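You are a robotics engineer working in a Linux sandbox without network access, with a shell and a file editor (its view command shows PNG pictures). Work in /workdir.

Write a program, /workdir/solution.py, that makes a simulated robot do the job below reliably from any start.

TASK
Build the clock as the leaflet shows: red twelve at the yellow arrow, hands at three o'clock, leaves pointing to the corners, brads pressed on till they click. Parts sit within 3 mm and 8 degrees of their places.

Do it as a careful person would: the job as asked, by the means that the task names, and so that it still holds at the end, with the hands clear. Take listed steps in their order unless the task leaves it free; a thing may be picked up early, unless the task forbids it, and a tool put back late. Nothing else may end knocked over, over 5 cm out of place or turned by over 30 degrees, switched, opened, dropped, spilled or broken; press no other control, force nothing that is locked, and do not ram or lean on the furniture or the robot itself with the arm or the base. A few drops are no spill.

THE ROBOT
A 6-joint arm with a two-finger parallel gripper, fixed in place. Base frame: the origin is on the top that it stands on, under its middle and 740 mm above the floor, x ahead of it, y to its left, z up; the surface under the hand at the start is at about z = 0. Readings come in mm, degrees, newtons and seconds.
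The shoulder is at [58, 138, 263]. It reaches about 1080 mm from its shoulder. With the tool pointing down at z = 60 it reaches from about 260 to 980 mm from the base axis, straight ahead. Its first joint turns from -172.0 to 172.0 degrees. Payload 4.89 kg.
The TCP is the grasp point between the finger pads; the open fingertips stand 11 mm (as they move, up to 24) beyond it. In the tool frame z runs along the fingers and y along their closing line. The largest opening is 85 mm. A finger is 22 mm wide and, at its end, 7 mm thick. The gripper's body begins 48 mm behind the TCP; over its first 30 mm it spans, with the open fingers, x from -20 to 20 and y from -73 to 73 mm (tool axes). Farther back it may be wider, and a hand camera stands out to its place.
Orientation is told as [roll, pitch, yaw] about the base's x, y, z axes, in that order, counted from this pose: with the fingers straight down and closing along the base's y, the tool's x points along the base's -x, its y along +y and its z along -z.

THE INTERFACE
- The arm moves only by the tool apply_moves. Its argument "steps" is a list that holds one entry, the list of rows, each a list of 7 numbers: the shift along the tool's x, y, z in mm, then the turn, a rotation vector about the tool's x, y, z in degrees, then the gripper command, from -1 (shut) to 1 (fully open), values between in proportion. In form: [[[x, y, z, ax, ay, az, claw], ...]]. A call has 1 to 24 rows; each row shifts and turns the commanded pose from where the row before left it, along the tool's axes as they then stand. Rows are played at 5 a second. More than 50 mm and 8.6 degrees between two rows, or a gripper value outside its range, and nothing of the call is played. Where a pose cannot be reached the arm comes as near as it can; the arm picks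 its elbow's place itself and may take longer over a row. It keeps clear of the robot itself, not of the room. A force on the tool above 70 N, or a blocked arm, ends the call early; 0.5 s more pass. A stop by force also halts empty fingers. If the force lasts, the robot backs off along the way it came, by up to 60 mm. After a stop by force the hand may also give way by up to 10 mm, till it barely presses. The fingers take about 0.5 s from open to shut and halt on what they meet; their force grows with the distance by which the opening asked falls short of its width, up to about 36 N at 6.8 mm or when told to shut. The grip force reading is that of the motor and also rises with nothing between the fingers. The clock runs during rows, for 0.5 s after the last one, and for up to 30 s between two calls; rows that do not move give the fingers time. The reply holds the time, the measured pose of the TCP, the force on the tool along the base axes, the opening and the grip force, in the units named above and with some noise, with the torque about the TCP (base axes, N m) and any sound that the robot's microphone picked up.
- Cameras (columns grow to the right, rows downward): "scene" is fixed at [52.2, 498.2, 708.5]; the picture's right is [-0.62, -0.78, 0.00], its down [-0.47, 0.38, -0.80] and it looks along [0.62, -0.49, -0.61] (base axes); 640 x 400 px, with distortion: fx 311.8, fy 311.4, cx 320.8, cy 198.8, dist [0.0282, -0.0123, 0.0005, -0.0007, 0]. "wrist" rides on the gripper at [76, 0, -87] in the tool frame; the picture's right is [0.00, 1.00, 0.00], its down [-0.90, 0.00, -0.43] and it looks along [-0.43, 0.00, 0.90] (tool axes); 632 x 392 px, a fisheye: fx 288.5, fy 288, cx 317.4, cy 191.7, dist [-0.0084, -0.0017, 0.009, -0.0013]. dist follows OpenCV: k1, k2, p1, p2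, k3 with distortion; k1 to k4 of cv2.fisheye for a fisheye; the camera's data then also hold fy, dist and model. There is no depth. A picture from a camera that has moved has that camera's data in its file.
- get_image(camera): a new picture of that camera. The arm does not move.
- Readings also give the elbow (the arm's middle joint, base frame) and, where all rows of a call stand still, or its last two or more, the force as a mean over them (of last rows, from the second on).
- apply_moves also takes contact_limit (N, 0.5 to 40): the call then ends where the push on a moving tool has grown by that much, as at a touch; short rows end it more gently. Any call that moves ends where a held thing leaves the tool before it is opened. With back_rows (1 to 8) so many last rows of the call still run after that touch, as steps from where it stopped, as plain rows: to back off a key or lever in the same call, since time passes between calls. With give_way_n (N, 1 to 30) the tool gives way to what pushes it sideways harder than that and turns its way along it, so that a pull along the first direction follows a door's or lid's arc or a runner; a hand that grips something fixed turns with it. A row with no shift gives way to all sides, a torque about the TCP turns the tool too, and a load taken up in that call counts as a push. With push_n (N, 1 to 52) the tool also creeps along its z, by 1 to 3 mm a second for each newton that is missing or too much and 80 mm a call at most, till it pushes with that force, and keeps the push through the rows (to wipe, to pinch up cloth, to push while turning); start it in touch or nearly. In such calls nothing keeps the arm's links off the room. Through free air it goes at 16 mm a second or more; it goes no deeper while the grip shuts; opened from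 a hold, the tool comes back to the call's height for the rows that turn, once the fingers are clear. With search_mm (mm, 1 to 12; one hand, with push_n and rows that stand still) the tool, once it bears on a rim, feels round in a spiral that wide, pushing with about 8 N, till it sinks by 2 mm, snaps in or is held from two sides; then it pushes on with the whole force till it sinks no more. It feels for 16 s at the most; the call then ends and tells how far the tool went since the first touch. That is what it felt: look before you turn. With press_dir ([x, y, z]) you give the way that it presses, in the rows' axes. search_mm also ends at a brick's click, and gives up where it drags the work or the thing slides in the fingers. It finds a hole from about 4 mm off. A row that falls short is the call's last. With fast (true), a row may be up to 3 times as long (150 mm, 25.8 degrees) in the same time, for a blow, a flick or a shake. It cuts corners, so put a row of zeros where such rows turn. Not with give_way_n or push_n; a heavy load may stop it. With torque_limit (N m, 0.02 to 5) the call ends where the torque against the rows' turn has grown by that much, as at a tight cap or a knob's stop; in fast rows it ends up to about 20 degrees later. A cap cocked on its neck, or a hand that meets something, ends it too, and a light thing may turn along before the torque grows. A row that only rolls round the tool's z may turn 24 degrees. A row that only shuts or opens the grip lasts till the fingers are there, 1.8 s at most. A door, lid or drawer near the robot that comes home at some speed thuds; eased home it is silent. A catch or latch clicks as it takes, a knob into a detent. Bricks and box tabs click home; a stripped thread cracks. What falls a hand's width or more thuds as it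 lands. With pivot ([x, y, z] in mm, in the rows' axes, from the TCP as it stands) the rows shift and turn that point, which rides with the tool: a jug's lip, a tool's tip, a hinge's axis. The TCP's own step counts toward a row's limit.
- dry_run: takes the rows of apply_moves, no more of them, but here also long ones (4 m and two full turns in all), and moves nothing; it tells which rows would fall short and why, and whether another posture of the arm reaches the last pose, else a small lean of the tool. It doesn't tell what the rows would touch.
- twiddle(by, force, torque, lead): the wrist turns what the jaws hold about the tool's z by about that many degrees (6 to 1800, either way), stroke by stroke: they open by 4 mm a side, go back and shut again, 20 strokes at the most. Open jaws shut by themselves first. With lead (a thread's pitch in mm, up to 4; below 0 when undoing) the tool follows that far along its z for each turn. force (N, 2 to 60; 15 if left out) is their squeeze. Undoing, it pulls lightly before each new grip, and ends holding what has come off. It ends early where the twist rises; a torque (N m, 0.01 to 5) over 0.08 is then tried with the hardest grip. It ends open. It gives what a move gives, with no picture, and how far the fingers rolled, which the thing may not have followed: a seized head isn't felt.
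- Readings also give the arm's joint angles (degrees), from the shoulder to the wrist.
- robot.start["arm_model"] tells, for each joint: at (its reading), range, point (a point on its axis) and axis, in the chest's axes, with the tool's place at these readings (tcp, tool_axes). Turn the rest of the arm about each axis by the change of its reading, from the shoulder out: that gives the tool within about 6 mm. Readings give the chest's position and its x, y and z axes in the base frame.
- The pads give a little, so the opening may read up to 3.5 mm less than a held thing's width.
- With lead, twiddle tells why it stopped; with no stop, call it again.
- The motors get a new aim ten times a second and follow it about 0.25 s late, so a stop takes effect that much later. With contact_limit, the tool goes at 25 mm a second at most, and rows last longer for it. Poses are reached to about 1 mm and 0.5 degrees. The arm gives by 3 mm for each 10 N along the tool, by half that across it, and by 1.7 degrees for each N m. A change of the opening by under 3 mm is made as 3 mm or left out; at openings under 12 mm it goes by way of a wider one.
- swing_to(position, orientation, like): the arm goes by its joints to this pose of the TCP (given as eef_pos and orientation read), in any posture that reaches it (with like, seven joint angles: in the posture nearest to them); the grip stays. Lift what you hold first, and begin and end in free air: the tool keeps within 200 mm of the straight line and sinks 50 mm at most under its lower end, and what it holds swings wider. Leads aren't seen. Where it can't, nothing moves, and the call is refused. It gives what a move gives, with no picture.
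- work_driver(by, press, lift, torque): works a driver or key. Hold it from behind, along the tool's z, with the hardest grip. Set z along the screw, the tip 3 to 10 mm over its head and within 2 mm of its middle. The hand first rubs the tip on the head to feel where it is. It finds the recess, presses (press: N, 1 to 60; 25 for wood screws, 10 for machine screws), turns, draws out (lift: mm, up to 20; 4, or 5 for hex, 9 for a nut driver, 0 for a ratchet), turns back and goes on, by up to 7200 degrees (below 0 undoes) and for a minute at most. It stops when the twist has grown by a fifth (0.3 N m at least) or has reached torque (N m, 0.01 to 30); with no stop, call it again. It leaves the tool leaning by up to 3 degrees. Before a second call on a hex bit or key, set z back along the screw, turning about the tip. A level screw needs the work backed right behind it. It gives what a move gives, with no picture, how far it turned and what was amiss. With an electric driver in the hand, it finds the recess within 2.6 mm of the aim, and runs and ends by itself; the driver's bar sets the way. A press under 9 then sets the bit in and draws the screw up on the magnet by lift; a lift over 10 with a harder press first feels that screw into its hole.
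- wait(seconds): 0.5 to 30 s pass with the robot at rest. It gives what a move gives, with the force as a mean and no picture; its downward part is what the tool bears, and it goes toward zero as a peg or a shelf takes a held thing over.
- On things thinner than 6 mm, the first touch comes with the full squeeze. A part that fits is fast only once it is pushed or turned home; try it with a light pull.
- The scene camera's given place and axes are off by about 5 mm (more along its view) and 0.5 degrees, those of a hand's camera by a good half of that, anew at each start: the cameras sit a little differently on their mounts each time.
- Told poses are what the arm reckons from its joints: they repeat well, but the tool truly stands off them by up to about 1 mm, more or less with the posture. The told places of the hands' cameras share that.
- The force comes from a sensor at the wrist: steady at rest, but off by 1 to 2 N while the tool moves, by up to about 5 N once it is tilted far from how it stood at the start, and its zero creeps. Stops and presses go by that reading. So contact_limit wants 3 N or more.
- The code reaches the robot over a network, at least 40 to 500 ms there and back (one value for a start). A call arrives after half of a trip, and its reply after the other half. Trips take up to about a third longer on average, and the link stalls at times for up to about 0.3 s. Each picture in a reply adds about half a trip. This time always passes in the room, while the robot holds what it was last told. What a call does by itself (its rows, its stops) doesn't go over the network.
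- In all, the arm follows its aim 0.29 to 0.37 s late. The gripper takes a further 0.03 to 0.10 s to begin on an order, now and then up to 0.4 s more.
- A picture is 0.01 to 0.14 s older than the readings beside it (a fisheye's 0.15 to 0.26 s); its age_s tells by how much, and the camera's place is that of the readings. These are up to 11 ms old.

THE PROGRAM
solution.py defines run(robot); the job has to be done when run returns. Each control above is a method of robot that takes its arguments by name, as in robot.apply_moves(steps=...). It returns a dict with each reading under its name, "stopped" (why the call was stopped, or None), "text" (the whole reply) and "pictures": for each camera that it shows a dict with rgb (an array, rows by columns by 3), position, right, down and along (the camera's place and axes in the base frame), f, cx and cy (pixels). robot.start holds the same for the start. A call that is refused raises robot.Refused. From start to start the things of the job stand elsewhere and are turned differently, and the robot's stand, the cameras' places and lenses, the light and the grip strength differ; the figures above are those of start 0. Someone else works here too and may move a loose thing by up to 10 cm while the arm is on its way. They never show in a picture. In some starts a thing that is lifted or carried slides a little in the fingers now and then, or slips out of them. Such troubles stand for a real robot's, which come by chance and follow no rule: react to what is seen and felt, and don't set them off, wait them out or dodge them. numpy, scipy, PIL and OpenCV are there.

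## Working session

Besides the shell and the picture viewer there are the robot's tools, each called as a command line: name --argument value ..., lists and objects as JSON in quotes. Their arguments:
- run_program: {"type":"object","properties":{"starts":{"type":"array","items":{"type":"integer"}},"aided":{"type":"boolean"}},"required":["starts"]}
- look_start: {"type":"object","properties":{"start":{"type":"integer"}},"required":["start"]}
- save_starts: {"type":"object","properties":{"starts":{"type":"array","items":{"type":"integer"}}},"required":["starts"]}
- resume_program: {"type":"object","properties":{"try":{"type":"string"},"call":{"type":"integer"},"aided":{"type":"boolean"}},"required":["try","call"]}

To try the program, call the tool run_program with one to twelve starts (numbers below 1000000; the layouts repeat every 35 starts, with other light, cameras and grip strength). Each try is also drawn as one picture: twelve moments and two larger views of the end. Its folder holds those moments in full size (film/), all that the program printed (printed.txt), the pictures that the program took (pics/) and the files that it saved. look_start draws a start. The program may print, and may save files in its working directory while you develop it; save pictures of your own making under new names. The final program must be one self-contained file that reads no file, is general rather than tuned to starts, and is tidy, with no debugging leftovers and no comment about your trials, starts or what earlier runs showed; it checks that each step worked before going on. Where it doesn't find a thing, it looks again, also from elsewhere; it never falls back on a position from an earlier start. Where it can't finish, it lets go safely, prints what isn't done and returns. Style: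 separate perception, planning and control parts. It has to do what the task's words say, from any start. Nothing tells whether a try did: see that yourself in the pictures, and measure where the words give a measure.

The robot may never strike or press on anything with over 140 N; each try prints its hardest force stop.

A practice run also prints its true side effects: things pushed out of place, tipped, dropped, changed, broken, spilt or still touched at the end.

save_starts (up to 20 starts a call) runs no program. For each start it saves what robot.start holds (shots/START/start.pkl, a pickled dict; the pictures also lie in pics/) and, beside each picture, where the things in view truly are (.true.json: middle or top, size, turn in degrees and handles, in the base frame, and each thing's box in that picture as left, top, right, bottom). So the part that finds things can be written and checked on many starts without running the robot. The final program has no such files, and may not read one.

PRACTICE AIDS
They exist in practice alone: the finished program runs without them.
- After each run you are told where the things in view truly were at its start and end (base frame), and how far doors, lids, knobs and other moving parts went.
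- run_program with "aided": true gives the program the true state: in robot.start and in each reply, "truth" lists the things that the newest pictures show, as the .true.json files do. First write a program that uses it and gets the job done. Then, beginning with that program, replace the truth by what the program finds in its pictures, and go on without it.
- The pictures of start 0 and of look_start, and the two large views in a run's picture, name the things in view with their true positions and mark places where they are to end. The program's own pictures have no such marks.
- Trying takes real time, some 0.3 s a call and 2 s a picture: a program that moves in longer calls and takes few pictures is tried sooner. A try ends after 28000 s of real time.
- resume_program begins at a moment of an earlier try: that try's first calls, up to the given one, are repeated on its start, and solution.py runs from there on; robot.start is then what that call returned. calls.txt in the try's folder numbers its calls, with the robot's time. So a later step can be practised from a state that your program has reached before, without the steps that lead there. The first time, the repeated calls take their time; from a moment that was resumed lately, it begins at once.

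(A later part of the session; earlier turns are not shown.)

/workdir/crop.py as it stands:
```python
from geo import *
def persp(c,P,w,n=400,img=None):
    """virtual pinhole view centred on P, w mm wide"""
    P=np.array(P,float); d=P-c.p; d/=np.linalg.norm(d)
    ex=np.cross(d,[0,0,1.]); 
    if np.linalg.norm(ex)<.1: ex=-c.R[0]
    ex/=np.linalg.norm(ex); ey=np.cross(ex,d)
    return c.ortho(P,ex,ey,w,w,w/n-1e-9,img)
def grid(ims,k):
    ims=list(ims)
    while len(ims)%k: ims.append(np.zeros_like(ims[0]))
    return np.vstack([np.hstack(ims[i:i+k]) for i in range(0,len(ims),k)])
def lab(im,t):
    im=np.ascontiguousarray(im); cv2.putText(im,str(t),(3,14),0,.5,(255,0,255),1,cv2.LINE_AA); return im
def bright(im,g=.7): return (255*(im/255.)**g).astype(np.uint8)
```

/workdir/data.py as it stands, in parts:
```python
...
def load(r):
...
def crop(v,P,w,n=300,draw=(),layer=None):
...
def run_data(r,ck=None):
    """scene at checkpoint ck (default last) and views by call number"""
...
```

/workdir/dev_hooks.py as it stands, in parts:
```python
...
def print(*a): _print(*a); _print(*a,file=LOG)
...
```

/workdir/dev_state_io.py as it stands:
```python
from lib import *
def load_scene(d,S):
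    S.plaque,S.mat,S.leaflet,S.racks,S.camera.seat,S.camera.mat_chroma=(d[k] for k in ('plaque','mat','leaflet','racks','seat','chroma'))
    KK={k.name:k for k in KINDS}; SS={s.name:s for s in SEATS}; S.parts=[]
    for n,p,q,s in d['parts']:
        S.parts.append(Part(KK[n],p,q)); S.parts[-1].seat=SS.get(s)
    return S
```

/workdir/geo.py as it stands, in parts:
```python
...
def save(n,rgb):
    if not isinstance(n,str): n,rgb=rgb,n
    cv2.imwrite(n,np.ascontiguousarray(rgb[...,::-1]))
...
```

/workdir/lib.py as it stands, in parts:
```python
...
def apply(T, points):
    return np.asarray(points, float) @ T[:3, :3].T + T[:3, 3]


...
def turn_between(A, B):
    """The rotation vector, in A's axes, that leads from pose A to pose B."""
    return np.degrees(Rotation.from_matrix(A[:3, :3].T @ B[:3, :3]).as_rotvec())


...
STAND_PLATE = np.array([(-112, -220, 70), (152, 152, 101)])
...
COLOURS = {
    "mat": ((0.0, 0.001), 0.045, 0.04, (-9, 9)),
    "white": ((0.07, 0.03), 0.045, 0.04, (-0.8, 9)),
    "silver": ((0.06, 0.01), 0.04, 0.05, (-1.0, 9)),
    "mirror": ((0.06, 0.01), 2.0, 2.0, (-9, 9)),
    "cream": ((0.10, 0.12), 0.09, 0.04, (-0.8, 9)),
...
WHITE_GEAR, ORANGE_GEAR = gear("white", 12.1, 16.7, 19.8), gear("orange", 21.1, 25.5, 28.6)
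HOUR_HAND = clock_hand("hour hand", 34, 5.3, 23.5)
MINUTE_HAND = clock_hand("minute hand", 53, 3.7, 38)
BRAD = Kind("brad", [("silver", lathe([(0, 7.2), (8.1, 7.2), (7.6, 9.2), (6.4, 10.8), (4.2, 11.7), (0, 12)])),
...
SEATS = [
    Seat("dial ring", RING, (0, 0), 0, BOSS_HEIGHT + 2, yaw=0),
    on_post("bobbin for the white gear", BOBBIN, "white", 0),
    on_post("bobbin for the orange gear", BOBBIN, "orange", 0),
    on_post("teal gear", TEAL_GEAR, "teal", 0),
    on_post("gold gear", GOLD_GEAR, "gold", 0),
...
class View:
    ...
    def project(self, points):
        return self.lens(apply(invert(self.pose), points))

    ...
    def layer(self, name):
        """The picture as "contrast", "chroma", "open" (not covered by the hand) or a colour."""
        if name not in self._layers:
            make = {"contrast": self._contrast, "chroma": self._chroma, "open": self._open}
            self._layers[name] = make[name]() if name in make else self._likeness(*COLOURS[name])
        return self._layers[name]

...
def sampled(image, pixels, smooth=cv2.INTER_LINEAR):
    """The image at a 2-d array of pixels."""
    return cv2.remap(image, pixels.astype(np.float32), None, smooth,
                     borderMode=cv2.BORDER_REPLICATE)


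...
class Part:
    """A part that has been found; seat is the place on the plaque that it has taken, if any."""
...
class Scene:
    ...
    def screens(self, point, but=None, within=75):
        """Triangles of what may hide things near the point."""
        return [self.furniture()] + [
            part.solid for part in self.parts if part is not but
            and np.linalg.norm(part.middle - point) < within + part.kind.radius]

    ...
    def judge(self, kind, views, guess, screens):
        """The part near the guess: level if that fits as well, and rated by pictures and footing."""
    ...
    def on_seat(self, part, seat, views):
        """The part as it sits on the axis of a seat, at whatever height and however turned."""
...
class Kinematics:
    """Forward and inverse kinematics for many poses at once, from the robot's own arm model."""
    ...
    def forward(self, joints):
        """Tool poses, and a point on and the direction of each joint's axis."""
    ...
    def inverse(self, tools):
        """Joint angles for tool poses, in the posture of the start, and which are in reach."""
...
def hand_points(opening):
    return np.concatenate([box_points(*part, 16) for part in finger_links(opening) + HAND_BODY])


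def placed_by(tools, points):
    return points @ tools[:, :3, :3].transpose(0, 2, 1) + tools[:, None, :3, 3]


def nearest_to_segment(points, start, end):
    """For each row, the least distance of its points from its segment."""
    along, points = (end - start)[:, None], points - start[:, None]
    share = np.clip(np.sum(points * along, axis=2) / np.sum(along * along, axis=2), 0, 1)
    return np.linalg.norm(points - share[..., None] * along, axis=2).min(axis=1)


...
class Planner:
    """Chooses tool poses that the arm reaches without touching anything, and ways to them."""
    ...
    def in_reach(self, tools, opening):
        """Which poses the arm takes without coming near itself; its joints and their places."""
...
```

```bash
cd /workdir && cat > t.py <<'E'
import lib; lib.note=lambda *a:None
from data import *
out,st=pickle.load(open('runs/025_start1/dry.pkl','rb'))
out=[o for o in out if 'joint ' not in o[2]]
K=Kinematics(st); P=Planner(K); T=np.array([o[0] for o in out]); bad=np.array(['no clear posture' in o[2] for o in out]); good=np.array(['every' in o[2] for o in out])
j,_=K.inverse(T); _,pts,ax=K.forward(j)
hand=placed_by(T,hand_points(60))
wr=np.stack([T[:,:3,3]-l*T[:,:3,2] for l in (170,205,245,280)]+[pts[:,4]],1)
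el=pts[:,2]+131*ax[:,1]
F={}
F['hand-sh']=nearest_to_segment(hand,pts[:,0],pts[:,1]); F['hand-up']=nearest_to_segment(hand,pts[:,1],el)
F['wr-sh']=nearest_to_segment(wr,pts[:,0],pts[:,1]); F['wr-up']=nearest_to_segment(wr,pts[:,1],el)
F['plate']=np.linalg.norm(np.maximum(np.abs(hand-STAND_PLATE.mean(0))-np.ptp(STAND_PLATE,axis=0)/2,0),axis=2).min(1)
F['wplate']=np.linalg.norm(np.maximum(np.abs(wr-STAND_PLATE.mean(0))-np.ptp(STAND_PLATE,axis=0)/2,0),axis=2).min(1)
M=np.array([-85,-171.]); s=np.linspace(0,1,9)[None,:,None]
md=lambda p:np.linalg.norm(p[...,:2]-M,axis=-1).min(1)
F['m-fore']=md(pts[:,2,None]+s*(pts[:,3]-pts[:,2])[:,None]); F['m-up']=md(pts[:,1,None]+s*(el-pts[:,1])[:,None]); F['m-wr']=md(wr); F['m-hand']=md(hand)
F['m-elbow']=md(pts[:,2,None])
F['hand-fore']=nearest_to_segment(hand,pts[:,2],pts[:,3])
for k,f in F.items(): print(k,'min of good',np.sort(f[good])[:6].round())
mine=P.in_reach(T,60)[0]
print('mine ok',(mine&good).sum(),(mine&bad).sum(),'mine bad',(~mine&good).sum(),(~mine&bad).sum())
A=np.array(list(F.values())).T; lo=A[good].min(0)
un=bad&(A>lo).all(1); print(un.sum(),list(F)); 
print(np.c_[(A-lo)[un],j[un]][:40].round().astype(int))
pickle.dump((F,good,bad,j),open('v/F.pkl','wb'))
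E
python3 t.py
```

```text
hand-sh min of good [ 73.  88.  90.  90.  99. 105.]
hand-up min of good [ 81.  88.  90.  90.  99. 105.]
wr-sh min of good [143. 143. 145. 145. 146. 146.]
wr-up min of good [132. 132. 133. 133. 134. 135.]
plate min of good [3. 4. 4. 4. 5. 5.]
wplate min of good [72. 81. 87. 89. 91. 94.]
m-fore min of good [70. 78. 79. 81. 81. 82.]
m-up min of good [202. 207. 210. 210. 211. 212.]
m-wr min of good [151. 188. 190. 190. 196. 196.]
m-hand min of good [ 74.  88.  88. 104. 111. 113.]
m-elbow min of good [78. 79. 81. 82. 82. 83.]
hand-fore min of good [44. 47. 48. 49. 49. 49.]
mine ok 1016 275 mine bad 68 102
86 ['hand-sh', 'hand-up', 'wr-sh', 'wr-up', 'plate', 'wplate', 'm-fore', 'm-up', 'm-wr', 'm-hand', 'm-elbow', 'hand-fore']
[[ 251  216   88   62  147   43    9    9   56  129   14   96 -112   38  147  227   79   81]
 [ 181  179   51   46    7   73   13   22   53   12   28   63 -111   20  153  174  108  -84]
 [ 139  139    1    1  143  101  268  141  269  349  273   46   -1   22  160  209  114  104]
 [  55   49    2    2   86  170  161  160  219  262  215   94  -42  -24  160  134   88   60]
 [ 202  194  103   92   86  140    7   45   56  137   75  127 -112   11  145  152   67   52]
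 [  61   54    5    5   40  122   60   93   48   24  302   91 -114  -22  160  137   90  -81]
 [ 189  182   91   81   80  138   19   65   66   98   97   93 -109    8  147  158   91 -161]
 [ 196  188  120  105   78  127   16   48   68  108   71   91 -110   12  143  144   87  139]
 [ 339  316  274  212  225  241   15   16  142  233   11  119 -110   25  119  130   63  105]
 [  60   52    0    0  118  117  115  137  155  252  143  142  -78    2  160  149   51  -24]
 [ 134  126   56   52   63  139    2   87   35   79  190   97 -117   -6  152  147   79  104]
 [ 202  181   44   40   61   36   13   12   53  123   25  113 -110   40  154  207   67   90]
 [ 390  334  366  250  268  329   10   10  201  222    2   73 -111   28  103  119  101   -1]
 [ 261  250  191  160  136  186    4   16   82  123   26   90 -113   19  132  151   89  -21]
 [  37   29    2    2   17   99  155  157  212  200  151   94  -53    1  160  139   95   31]
 [  55   47    3    3   67  144  153  153  247  261  145   87  -25   -5  160  147  100   30]
 [ 182  177  123  109   24  111    8   40   59   64   67   94 -112   12  142  136   93 -128]
 [ 148  144    5    5  112  114  245  154  262  328  251   70  -19   23  160  187   96   92]
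 [ 142  134    4    4  142   99  242  155  261  335  283   89  -20   30  160  205   99 -151]
 [ 103   96   37   34   16  101   33  103   73   52  185   92 -108   -5  155  142   88  -85]
 [  64   56    1    1   54  117  106  137  146  193  233  119  -83  -15  160  138   75 -135]
 [ 208  202  144  125  107  175   10   45   66   91   73   86 -111   11  139  152   93  -22]
 [ 116  109   72   65   66  111    6   94   51  117  153  117 -113   -1  150  130   64   98]
 [ 116  117   58   53   19  104  127  146  181  140  150   73  -72    0  152  137  109 -155]
 [ 164  156   85   76   30  114   26   76   73   60  108   83 -107    6  148  147   93  -70]
 [ 148  140  107   95   64  132   18   89   66  126  132  113 -109    2  145  129   67   85]
 [ 136  131    1    1  116  124  164  151  206  267  157   85  -57   20  160  198   93  123]
 [ 243  233  179  152  102  159    8   12   82  115   12   82 -112   23  134  150   97   11]
 [  65   58    4    4   76  134  122  145  169  197  248   80  -75  -19  160  139   91  102]
 [ 190  172   41   38   90   79   22   20   58  140   14  120 -108   27  154  204   66 -102]
 [ 360  339  272  211  223  255    4   12  127  206   16   87 -113   22  119  141   90 -100]
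 [ 183  176  121  106   82  152   21   81   71  134  119  101 -108    4  143  138   80  116]
 [ 173  166  112   99   58  104    2   24   52  107   44  128 -113   16  144  136   59  -91]
 [ 223  220  198  164   68  148    2   19   80   73   36   57 -114   17  131  119  110  147]
 [  94   86   42   39   23  104   19   93   50   37  197  101 -114   -7  154  136   84  -71]
 [ 314  303  205  170  175  175    9   11   96  157    8   97 -111   25  130  154   85  -79]
 [ 127  124  112   99   13   92   74  107  127  125  124   92  -93    5  144  121   94 -126]
 [ 330  304  263  206  226  248   11   19  129  216   22   96 -111   21  121  146   86   12]
 [  89   83    3    3   87  163  129  128  251  323  121   75   -9  -13  160  150   93   97]
 [ 217  194   55   44   67   20    8    8   57   52   35   80 -112   44  152  225   97  -83]]
```

```bash
cd /workdir && cat >> t.py <<'E'
print('q3 good max',np.sort(j[good,2])[-8:].round(1),'bad with q3>159.5',(bad&(j[:,2]>159.5)).sum(), 'good',(good&(j[:,2]>159.5)).sum())
s=np.linspace(0,1,13)[None,:,None]
fore=pts[:,2,None]+s*(pts[:,3]-pts[:,2])[:,None]
rest=(j[:,2]<159.3)&(F['wr-up']>133)&(F['hand-up']>88)&(F['wr-sh']>143)&(F['plate']>6)
best=[]
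for mx in range(-130,-40,5):
  for my in range(-230,-110,5):
    M=np.array([mx,my]); 
    d=np.linalg.norm(fore[...,:2]-M,axis=-1).min(1)
    for off in (0,15,30,45,60):
        w=pts[:,3]-off*ax[:,1]
        dw=np.linalg.norm(w[:,:2]-M,axis=1)
        for extra in (0,10,20):
            f=np.minimum(d,dw-extra)
            th=np.percentile(f[bad&rest],97)
            best.append(((good&rest&(f<th)).sum(),mx,my,off,extra,round(th,1)))
print(sorted(best)[:12], (bad&rest).sum())
o=np.argsort(j[:,0]); 
for lo in range(-118,-98,2):
    m=rest&(j[:,0]>=lo)&(j[:,0]<lo+2); print(lo,(m&good).sum(),(m&bad).sum())
print(np.c_[j,A][bad&rest&(j[:,0]>-104)].round().astype(int))
E
python3 t.py | tail -32
```

```text
 [  65   58    4    4   76  134  122  145  169  197  248   80  -75  -19  160  139   91  102]
 [ 190  172   41   38   90   79   22   20   58  140   14  120 -108   27  154  204   66 -102]
 [ 360  339  272  211  223  255    4   12  127  206   16   87 -113   22  119  141   90 -100]
 [ 183  176  121  106   82  152   21   81   71  134  119  101 -108    4  143  138   80  116]
 [ 173  166  112   99   58  104    2   24   52  107   44  128 -113   16  144  136   59  -91]
 [ 223  220  198  164   68  148    2   19   80   73   36   57 -114   17  131  119  110  147]
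 [  94   86   42   39   23  104   19   93   50   37  197  101 -114   -7  154  136   84  -71]
 [ 314  303  205  170  175  175    9   11   96  157    8   97 -111   25  130  154   85  -79]
 [ 127  124  112   99   13   92   74  107  127  125  124   92  -93    5  144  121   94 -126]
 [ 330  304  263  206  226  248   11   19  129  216   22   96 -111   21  121  146   86   12]
 [  89   83    3    3   87  163  129  128  251  323  121   75   -9  -13  160  150   93   97]
 [ 217  194   55   44   67   20    8    8   57   52   35   80 -112   44  152  225   97  -83]]
q3 good max [159.6 159.8 159.9 159.9 160.1 160.1 160.3 160.4] bad with q3>159.5 66 good 13
[(np.int64(25), -105, -165, 0, 20, np.float64(107.6)), (np.int64(26), -100, -165, 0, 20, np.float64(102.9)), (np.int64(27), -110, -165, 0, 20, np.float64(112.3)), (np.int64(28), -125, -160, 0, 20, np.float64(128.0)), (np.int64(28), -115, -165, 0, 20, np.float64(117.0)), (np.int64(28), -115, -160, 0, 20, np.float64(118.6)), (np.int64(28), -110, -160, 0, 20, np.float64(114.0)), (np.int64(28), -95, -160, 0, 20, np.float64(100.0)), (np.int64(28), -90, -160, 0, 20, np.float64(95.2)), (np.int64(29), -130, -160, 0, 20, np.float64(132.7)), (np.int64(29), -120, -160, 0, 20, np.float64(123.3)), (np.int64(29), -105, -160, 0, 20, np.float64(109.4))] 300
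-118 0 26
-116 1 24
-114 4 23
-112 14 15
-110 19 12
-108 29 6
-106 32 1
-104 25 0
-102 36 0
-100 31 1
[[ -72    0  152  137  109 -155  189  198  201  185   22  176  198  348  331  214  229  117]
 [ -93    5  144  121   94 -126  201  205  255  231   16  164  144  309  278  199  202  135]
 [ -86    2  147  119   95   49  166  166  233  212   19  154  164  330  296  210  221  137]
 [ -56    3  158  144  126   84  158  177  160  148   19  172  223  356  351  219  226   78]
 [-100  -17  153  113   88  -44  103  116  194  178   21  181  128  317  250  174  338  135]
 [ -78   49  144  236  117   39  335  287  254  192   98  107  208  316  326  284  260  105]
 [ -97   -3  158  155   87   66  188  188  162  150    9  168  136  321  260  197  248  136]
 [ -94  -17  153  115   97  -81  119  122  194  178   24  185  143  325  260  146  335  124]]
```

```bash
cd /workdir && cat >> t.py <<'E'
print('----')
hp=hand_points(60)
D=np.linalg.norm(np.maximum(np.abs(hand-STAND_PLATE.mean(0))-np.ptp(STAND_PLATE,axis=0)/2,0),axis=2)
sel=(j[:,2]<159.3)&(F['wr-up']>133)&(F['hand-up']>88)&(F['wr-sh']>143)&(j[:,0]>-104)&(F['plate']<26)
for i in np.flatnonzero(sel)[np.argsort(F['plate'][sel])]:
    k=D[i].argmin(); print('BAD' if bad[i] else 'ok ',round(D[i,k]),hp[k].round().astype(int),hand[i,k].round().astype(int), out[i][2][60:110] if bad[i] else '')
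E
python3 t.py | sed -n '/----/,$p' | cut -c1-100
```

```text
----
ok  3 [ 20 -73 -33] [ 155 -214   76] 
ok  4 [ 20  30 -33] [ 152 -210  105] 
ok  4 [ 20  30 -33] [ 156 -221   82] 
ok  4 [100 -20 -94] [ 156 -201   94] 
ok  5 [-14  30 -19] [ 106 -224  103] 
ok  5 [-20  73 -33] [ 138 -225   75] 
ok  5 [-20 -73 -33] [ 155 -193   66] 
ok  5 [100  20 -78] [  98 -225   97] 
ok  6 [ 20 -73 -79] [ 148 -221   64] 
ok  6 [100 -20 -78] [ 150 -217  107] 
ok  6 [ 14 -58 -19] [ 151 -206  107] 
ok  7 [-20 -73 -33] [ 159 -203   75] 
ok  8 [-14 -58 -19] [  78 -228   97] 
ok  8 [ 20  73 -64] [ 154 -228   94] 
ok  8 [-20 -73 -33] [ 160 -101  100] 
ok  9 [ 20  73 -33] [ 161 -151   84] 
BAD 9 [-14 -58 -19] [ 141 -212  110] 's body; short by 3.0 mm and 0.0 degrees; no clear
ok  10 [-20 -73 -33] [ 152 -132  111] 
ok  10 [-14  30 -19] [ 161 -211  105] 
ok  10 [ 14  30 -19] [ 147 -219  111] 
ok  11 [ 14 -30 -19] [ 139 -229  107] 
ok  11 [ 14  30 -19] [ 157 -226  109] 
ok  11 [-20  73 -33] [ 163 -146   74] 
ok  12 [ -7 -73 -33] [ 159 -175  110] 
ok  12 [ 20 -73 -33] [  64 -232   82] 
ok  13 [100  20 -78] [  58 -229  110] 
ok  13 [100 -20 -78] [ 164 -207  105] 
ok  13 [-14  58 -19] [ 138 -232  107] 
ok  13 [ 20  73 -33] [ 165 -221   80] 
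ok  13 [100  20 -78] [ 162 -174  110] 
ok  14 [ 14  44 -19] [  60 -231  109] 
ok  14 [-20 -73 -45] [ 164 -225  105] 
ok  14 [ 14 -30 -19] [ 149 -233  105] 
ok  14 [ 20 -73 -33] [ 163 -224  110] 
ok  15 [-56  42 -88] [ 167 -202   87] 
ok  15 [ 20 -73 -79] [ 158 -231  109] 
ok  16 [-20 -73 -48] [ 118 -235   69] 
ok  16 [ 14 -58 -19] [  58 -234  109] 
BAD 16 [ 14  30 -19] [ 141 -216  117] 's body; short by 22.0 mm and 3.0 degrees; no clea
ok  16 [-14 -30 -19] [ 168 -144   98] 
ok  16 [100 -20 -78] [ 105 -180  117] 
ok  17 [ 20  73 -79] [ 168 -197  105] 
ok  17 [ 86  20 -78] [ 109 -221  118] 
ok  18 [-20 -73 -33] [ 170 -185   68] 
BAD 19 [ 14 -30 -19] [ 162 -127  117] 's body; short by 16.0 mm and 2.0 degrees; no clea
ok  19 [-14 -58 -19] [ 151 -193  120] 
ok  19 [-14  44 -19] [  98 -232  115] 
ok  19 [-20  73 -33] [ 114 -230  117] 
BAD 19 [-14 -30 -19] [ 157 -172  119] 's body; short by 11.0 mm and 2.0 degrees; no clea
ok  20 [-20  73 -33] [ 122 -240   76] 
ok  20 [100  -7 -78] [  90 -227  120] 
ok  20 [ 20 -73 -48] [ 136 -240   99] 
ok  20 [-14 -58 -19] [ 153 -233  116] 
BAD 21 [-14 -58 -19] [ 132 -215  122] 's body; short by 17.0 mm and 3.0 degrees; no clea
ok  21 [ -7  73 -45] [ 157 -241   71] 
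ok  22 [-20  73 -95] [ 174 -198   99] 
ok  22 [ -7 -73 -33] [ 168 -235   95] 
ok  22 [-14  58 -19] [  86 -240  111] 
ok  22 [100  20 -78] [ 110 -234  118] 
ok  22 [ 14  44 -19] [ 172 -225  108] 
BAD 22 [ 14  30 -19] [ 160 -208  121] 's body; short by 14.0 mm and 1.0 degrees; no clea
ok  23 [ 14 -58 -19] [ 168 -217  117] 
ok  23 [100 -20 -78] [ 174 -226   99] 
ok  23 [  0  30 -19] [  90 -226  123] 
BAD 24 [-14 -58 -19] [ 157 -225  123] 's body; short by 11.0 mm and 1.0 degrees; no clea
ok  24 [ 14  58 -19] [ 173 -185  114] 
ok  25 [-14  58 -19] [ 119 -243  109] 
ok  25 [100  20 -78] [ 177 -111   90] 
ok  25 [-20 -73 -33] [ 173 -209  114] 
```

```bash
cd /workdir && cat > t.py <<'E'
import lib; lib.note=lambda *a:None
from data import *
ims=[]
for r,ck in (('024_start10',218),('024_start3',None),('024_start1',None)):
    S,V=run_data(r,ck); P=apply(S.plaque,[0,0,15])
    if r=='024_start10': ns=[217,235]
    elif r=='024_start3': ns=[211,238]
    else: ns=[200,225]
    for n in ns:
        n=min(V.numbers,key=lambda m:abs(m-n)); v=V[n]
        ims+= [lab(crop(v,P,110,300),f'{r[4:]} {n}'),crop(v,P,110,300,layer=['black'])]
        pts=apply(S.plaque,[[24,0,12],[0,-25,6],[0,-80,0],[75,0,0]])
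        print(r,n,sampled(v.layer('chroma'),v.project(pts)[None])[0].round(2).tolist())
save('v/a.png',grid(ims,4))
E
python3 t.py
```

```text
024_start10 217 [[-0.009999999776482582, -0.009999999776482582, -1.0700000524520874], [0.07000000029802322, 0.25999999046325684, 0.5600000023841858], [0.07999999821186066, -0.009999999776482582, -0.3100000023841858], [0.029999999329447746, 0.009999999776482582, 0.019999999552965164]]
024_start10 235 [[0.05000000074505806, 0.0, -1.7599999904632568], [0.07000000029802322, 0.27000001072883606, 0.49000000953674316], [0.07000000029802322, 0.0, -0.4000000059604645], [0.05999999865889549, 0.019999999552965164, -0.3199999928474426]]
024_start3 211 [[0.03999999910593033, 0.10000000149011612, -2.240000009536743], [0.05999999865889549, 0.23000000417232513, 0.75], [0.03999999910593033, 0.0, 0.11999999731779099], [0.019999999552965164, 0.14000000059604645, -0.9700000286102295]]
024_start3 238 [[0.019999999552965164, -0.0, -1.7200000286102295], [0.07999999821186066, 0.28999999165534973, 0.4699999988079071], [0.07999999821186066, 0.0, -0.3799999952316284], [0.07999999821186066, 0.019999999552965164, -0.5]]
024_start1 200 [[0.20000000298023224, 0.3700000047683716, -1.4199999570846558], [0.09000000357627869, 0.23000000417232513, 0.6899999976158142], [0.10000000149011612, 0.03999999910593033, 0.11999999731779099], [0.07999999821186066, 0.09000000357627869, -1.1100000143051147]]
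024_start1 225 [[0.09000000357627869, 0.07999999821186066, -1.7000000476837158], [0.12999999523162842, 0.3100000023841858, 0.4399999976158142], [0.14000000059604645, 0.029999999329447746, -0.3499999940395355], [0.14000000059604645, 0.05000000074505806, -0.5600000023841858]]
```

View /workdir/v/a.png

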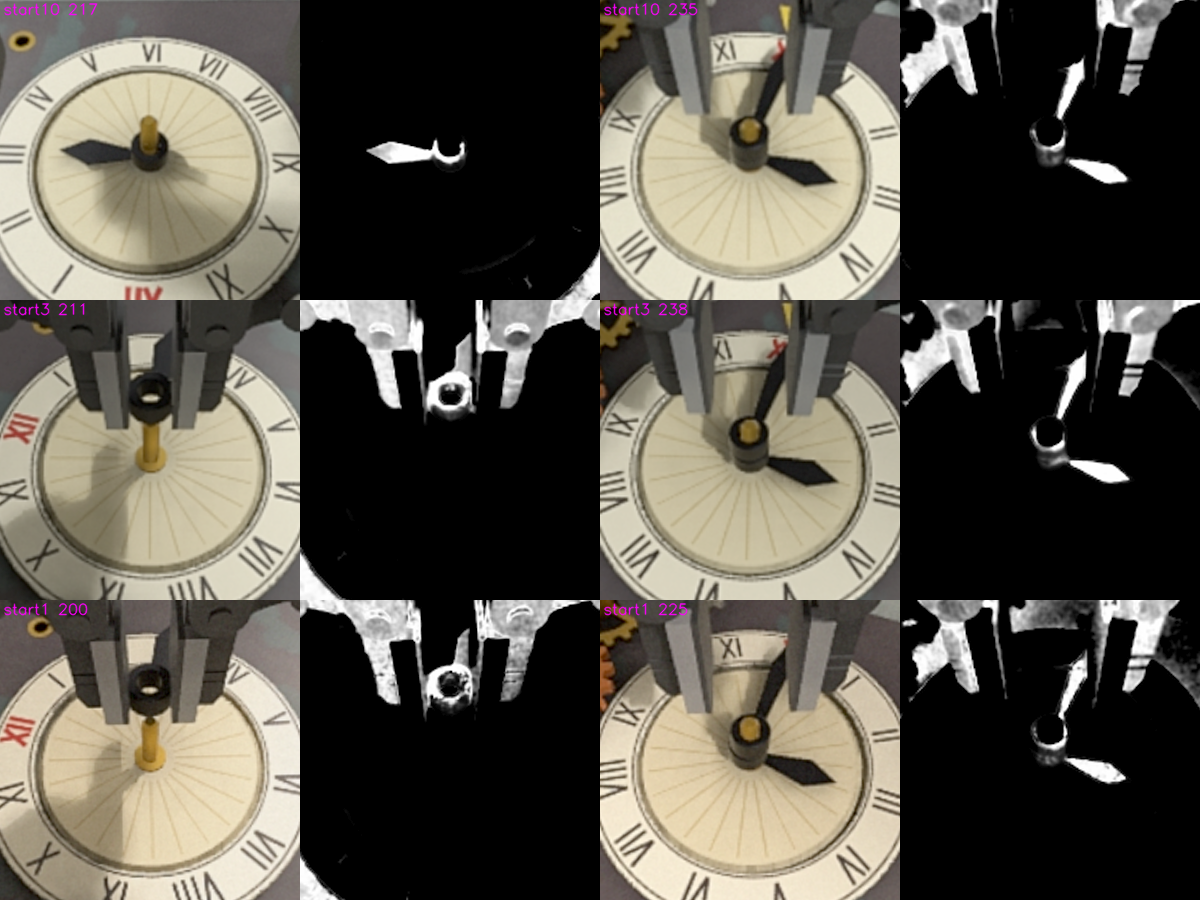

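```bash
cd /workdir && cat > t.py <<'E'
import lib; lib.note=lambda *a:None
from data import *
SS={s.name:s for s in SEATS}
for col in (((0.03,-0.04),.2,.2,(-9,-.95)),((0.06,0.06),.35,.2,(-9,-.95)),((0.06,0.06),.35,.2,(-9,-.75)),((0.06,0.06),.45,.25,(-9,-.6))):
  lib.COLOURS['black']=col; print(col)
  S,V=run_data('024_start10',194); p=[p for p in S.parts if p.kind is HOUR_HAND][0]
  print(' mat',round(S.judge(p.kind,[V[197]],p.pose,S.screens(p.middle,p)).quality,2),end=' ')
  for r,ck,name,nss in (('024_start10',218,'hour hand',[[211],V.numbers[V.numbers.index(217)-1:][:2]]),('024_start10',None,'minute hand',[[235],[238,240]]),('024_start3',None,'minute hand',[[238]]),('024_start1',None,'minute hand',[[225]]),('024_start1',None,'hour hand',[[225]])):
    S,V=run_data(r,ck); seat=SS[name]
    if r=='024_start10': S.plaque=V.C[218]['plaque']
    for ns in nss:
        vs=[V[min(V.numbers,key=lambda m:abs(m-n))] for n in ns]; 
        S.parts=[q for q in S.parts if q.kind is not seat.kind and not (q.seat and SEATS.index(q.seat)>8)]
        p=Part(seat.kind,S.plaque@seat.pose,1); s=S.on_seat(p,seat,vs); home=S.plaque@seat.pose
        print('|',round(s.quality,2),round((s.pose-home)[2,3],1),round(turn_between(home,s.pose)[2],1),end=' ')
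  print()
E
python3 t.py
```

```text
((0.03, -0.04), 0.2, 0.2, (-9, -0.95))
 mat 1.49 | 0.52 -0.9 -4.3 | 0.63 0.1 -4.0 | 0.54 0.1 -4.1 | 0.62 -1.9 -4.9 | 0.57 0.3 -3.4 | 0.48 1.5 0.8 | 0.48 0.5 0.0 
((0.06, 0.06), 0.35, 0.2, (-9, -0.95))
 mat 1.47 | 0.74 -0.9 -4.3 | 0.86 0.1 -3.8 | 0.96 0.5 -4.1 | 0.94 -0.8 -5.0 | 0.98 0.2 -3.4 | 0.98 1.8 0.6 | 1.03 0.3 0.0 
((0.06, 0.06), 0.35, 0.2, (-9, -0.75))
 mat 1.4 | 1.06 -0.9 -4.3 | 1.09 0.0 -3.9 | 1.01 0.1 -4.1 | 0.95 -0.8 -5.0 | 1.01 0.3 -3.5 | 0.99 1.4 0.6 | 1.1 0.4 0.0 
((0.06, 0.06), 0.45, 0.25, (-9, -0.6))
 mat 1.29 | 1.2 -1.0 -4.3 | 1.22 0.0 -3.9 | 1.03 0.1 -4.1 | 0.95 -0.6 -5.1 | 1.04 0.2 -3.5 | 1.02 1.4 0.6 | 1.21 0.4 0.0 
```

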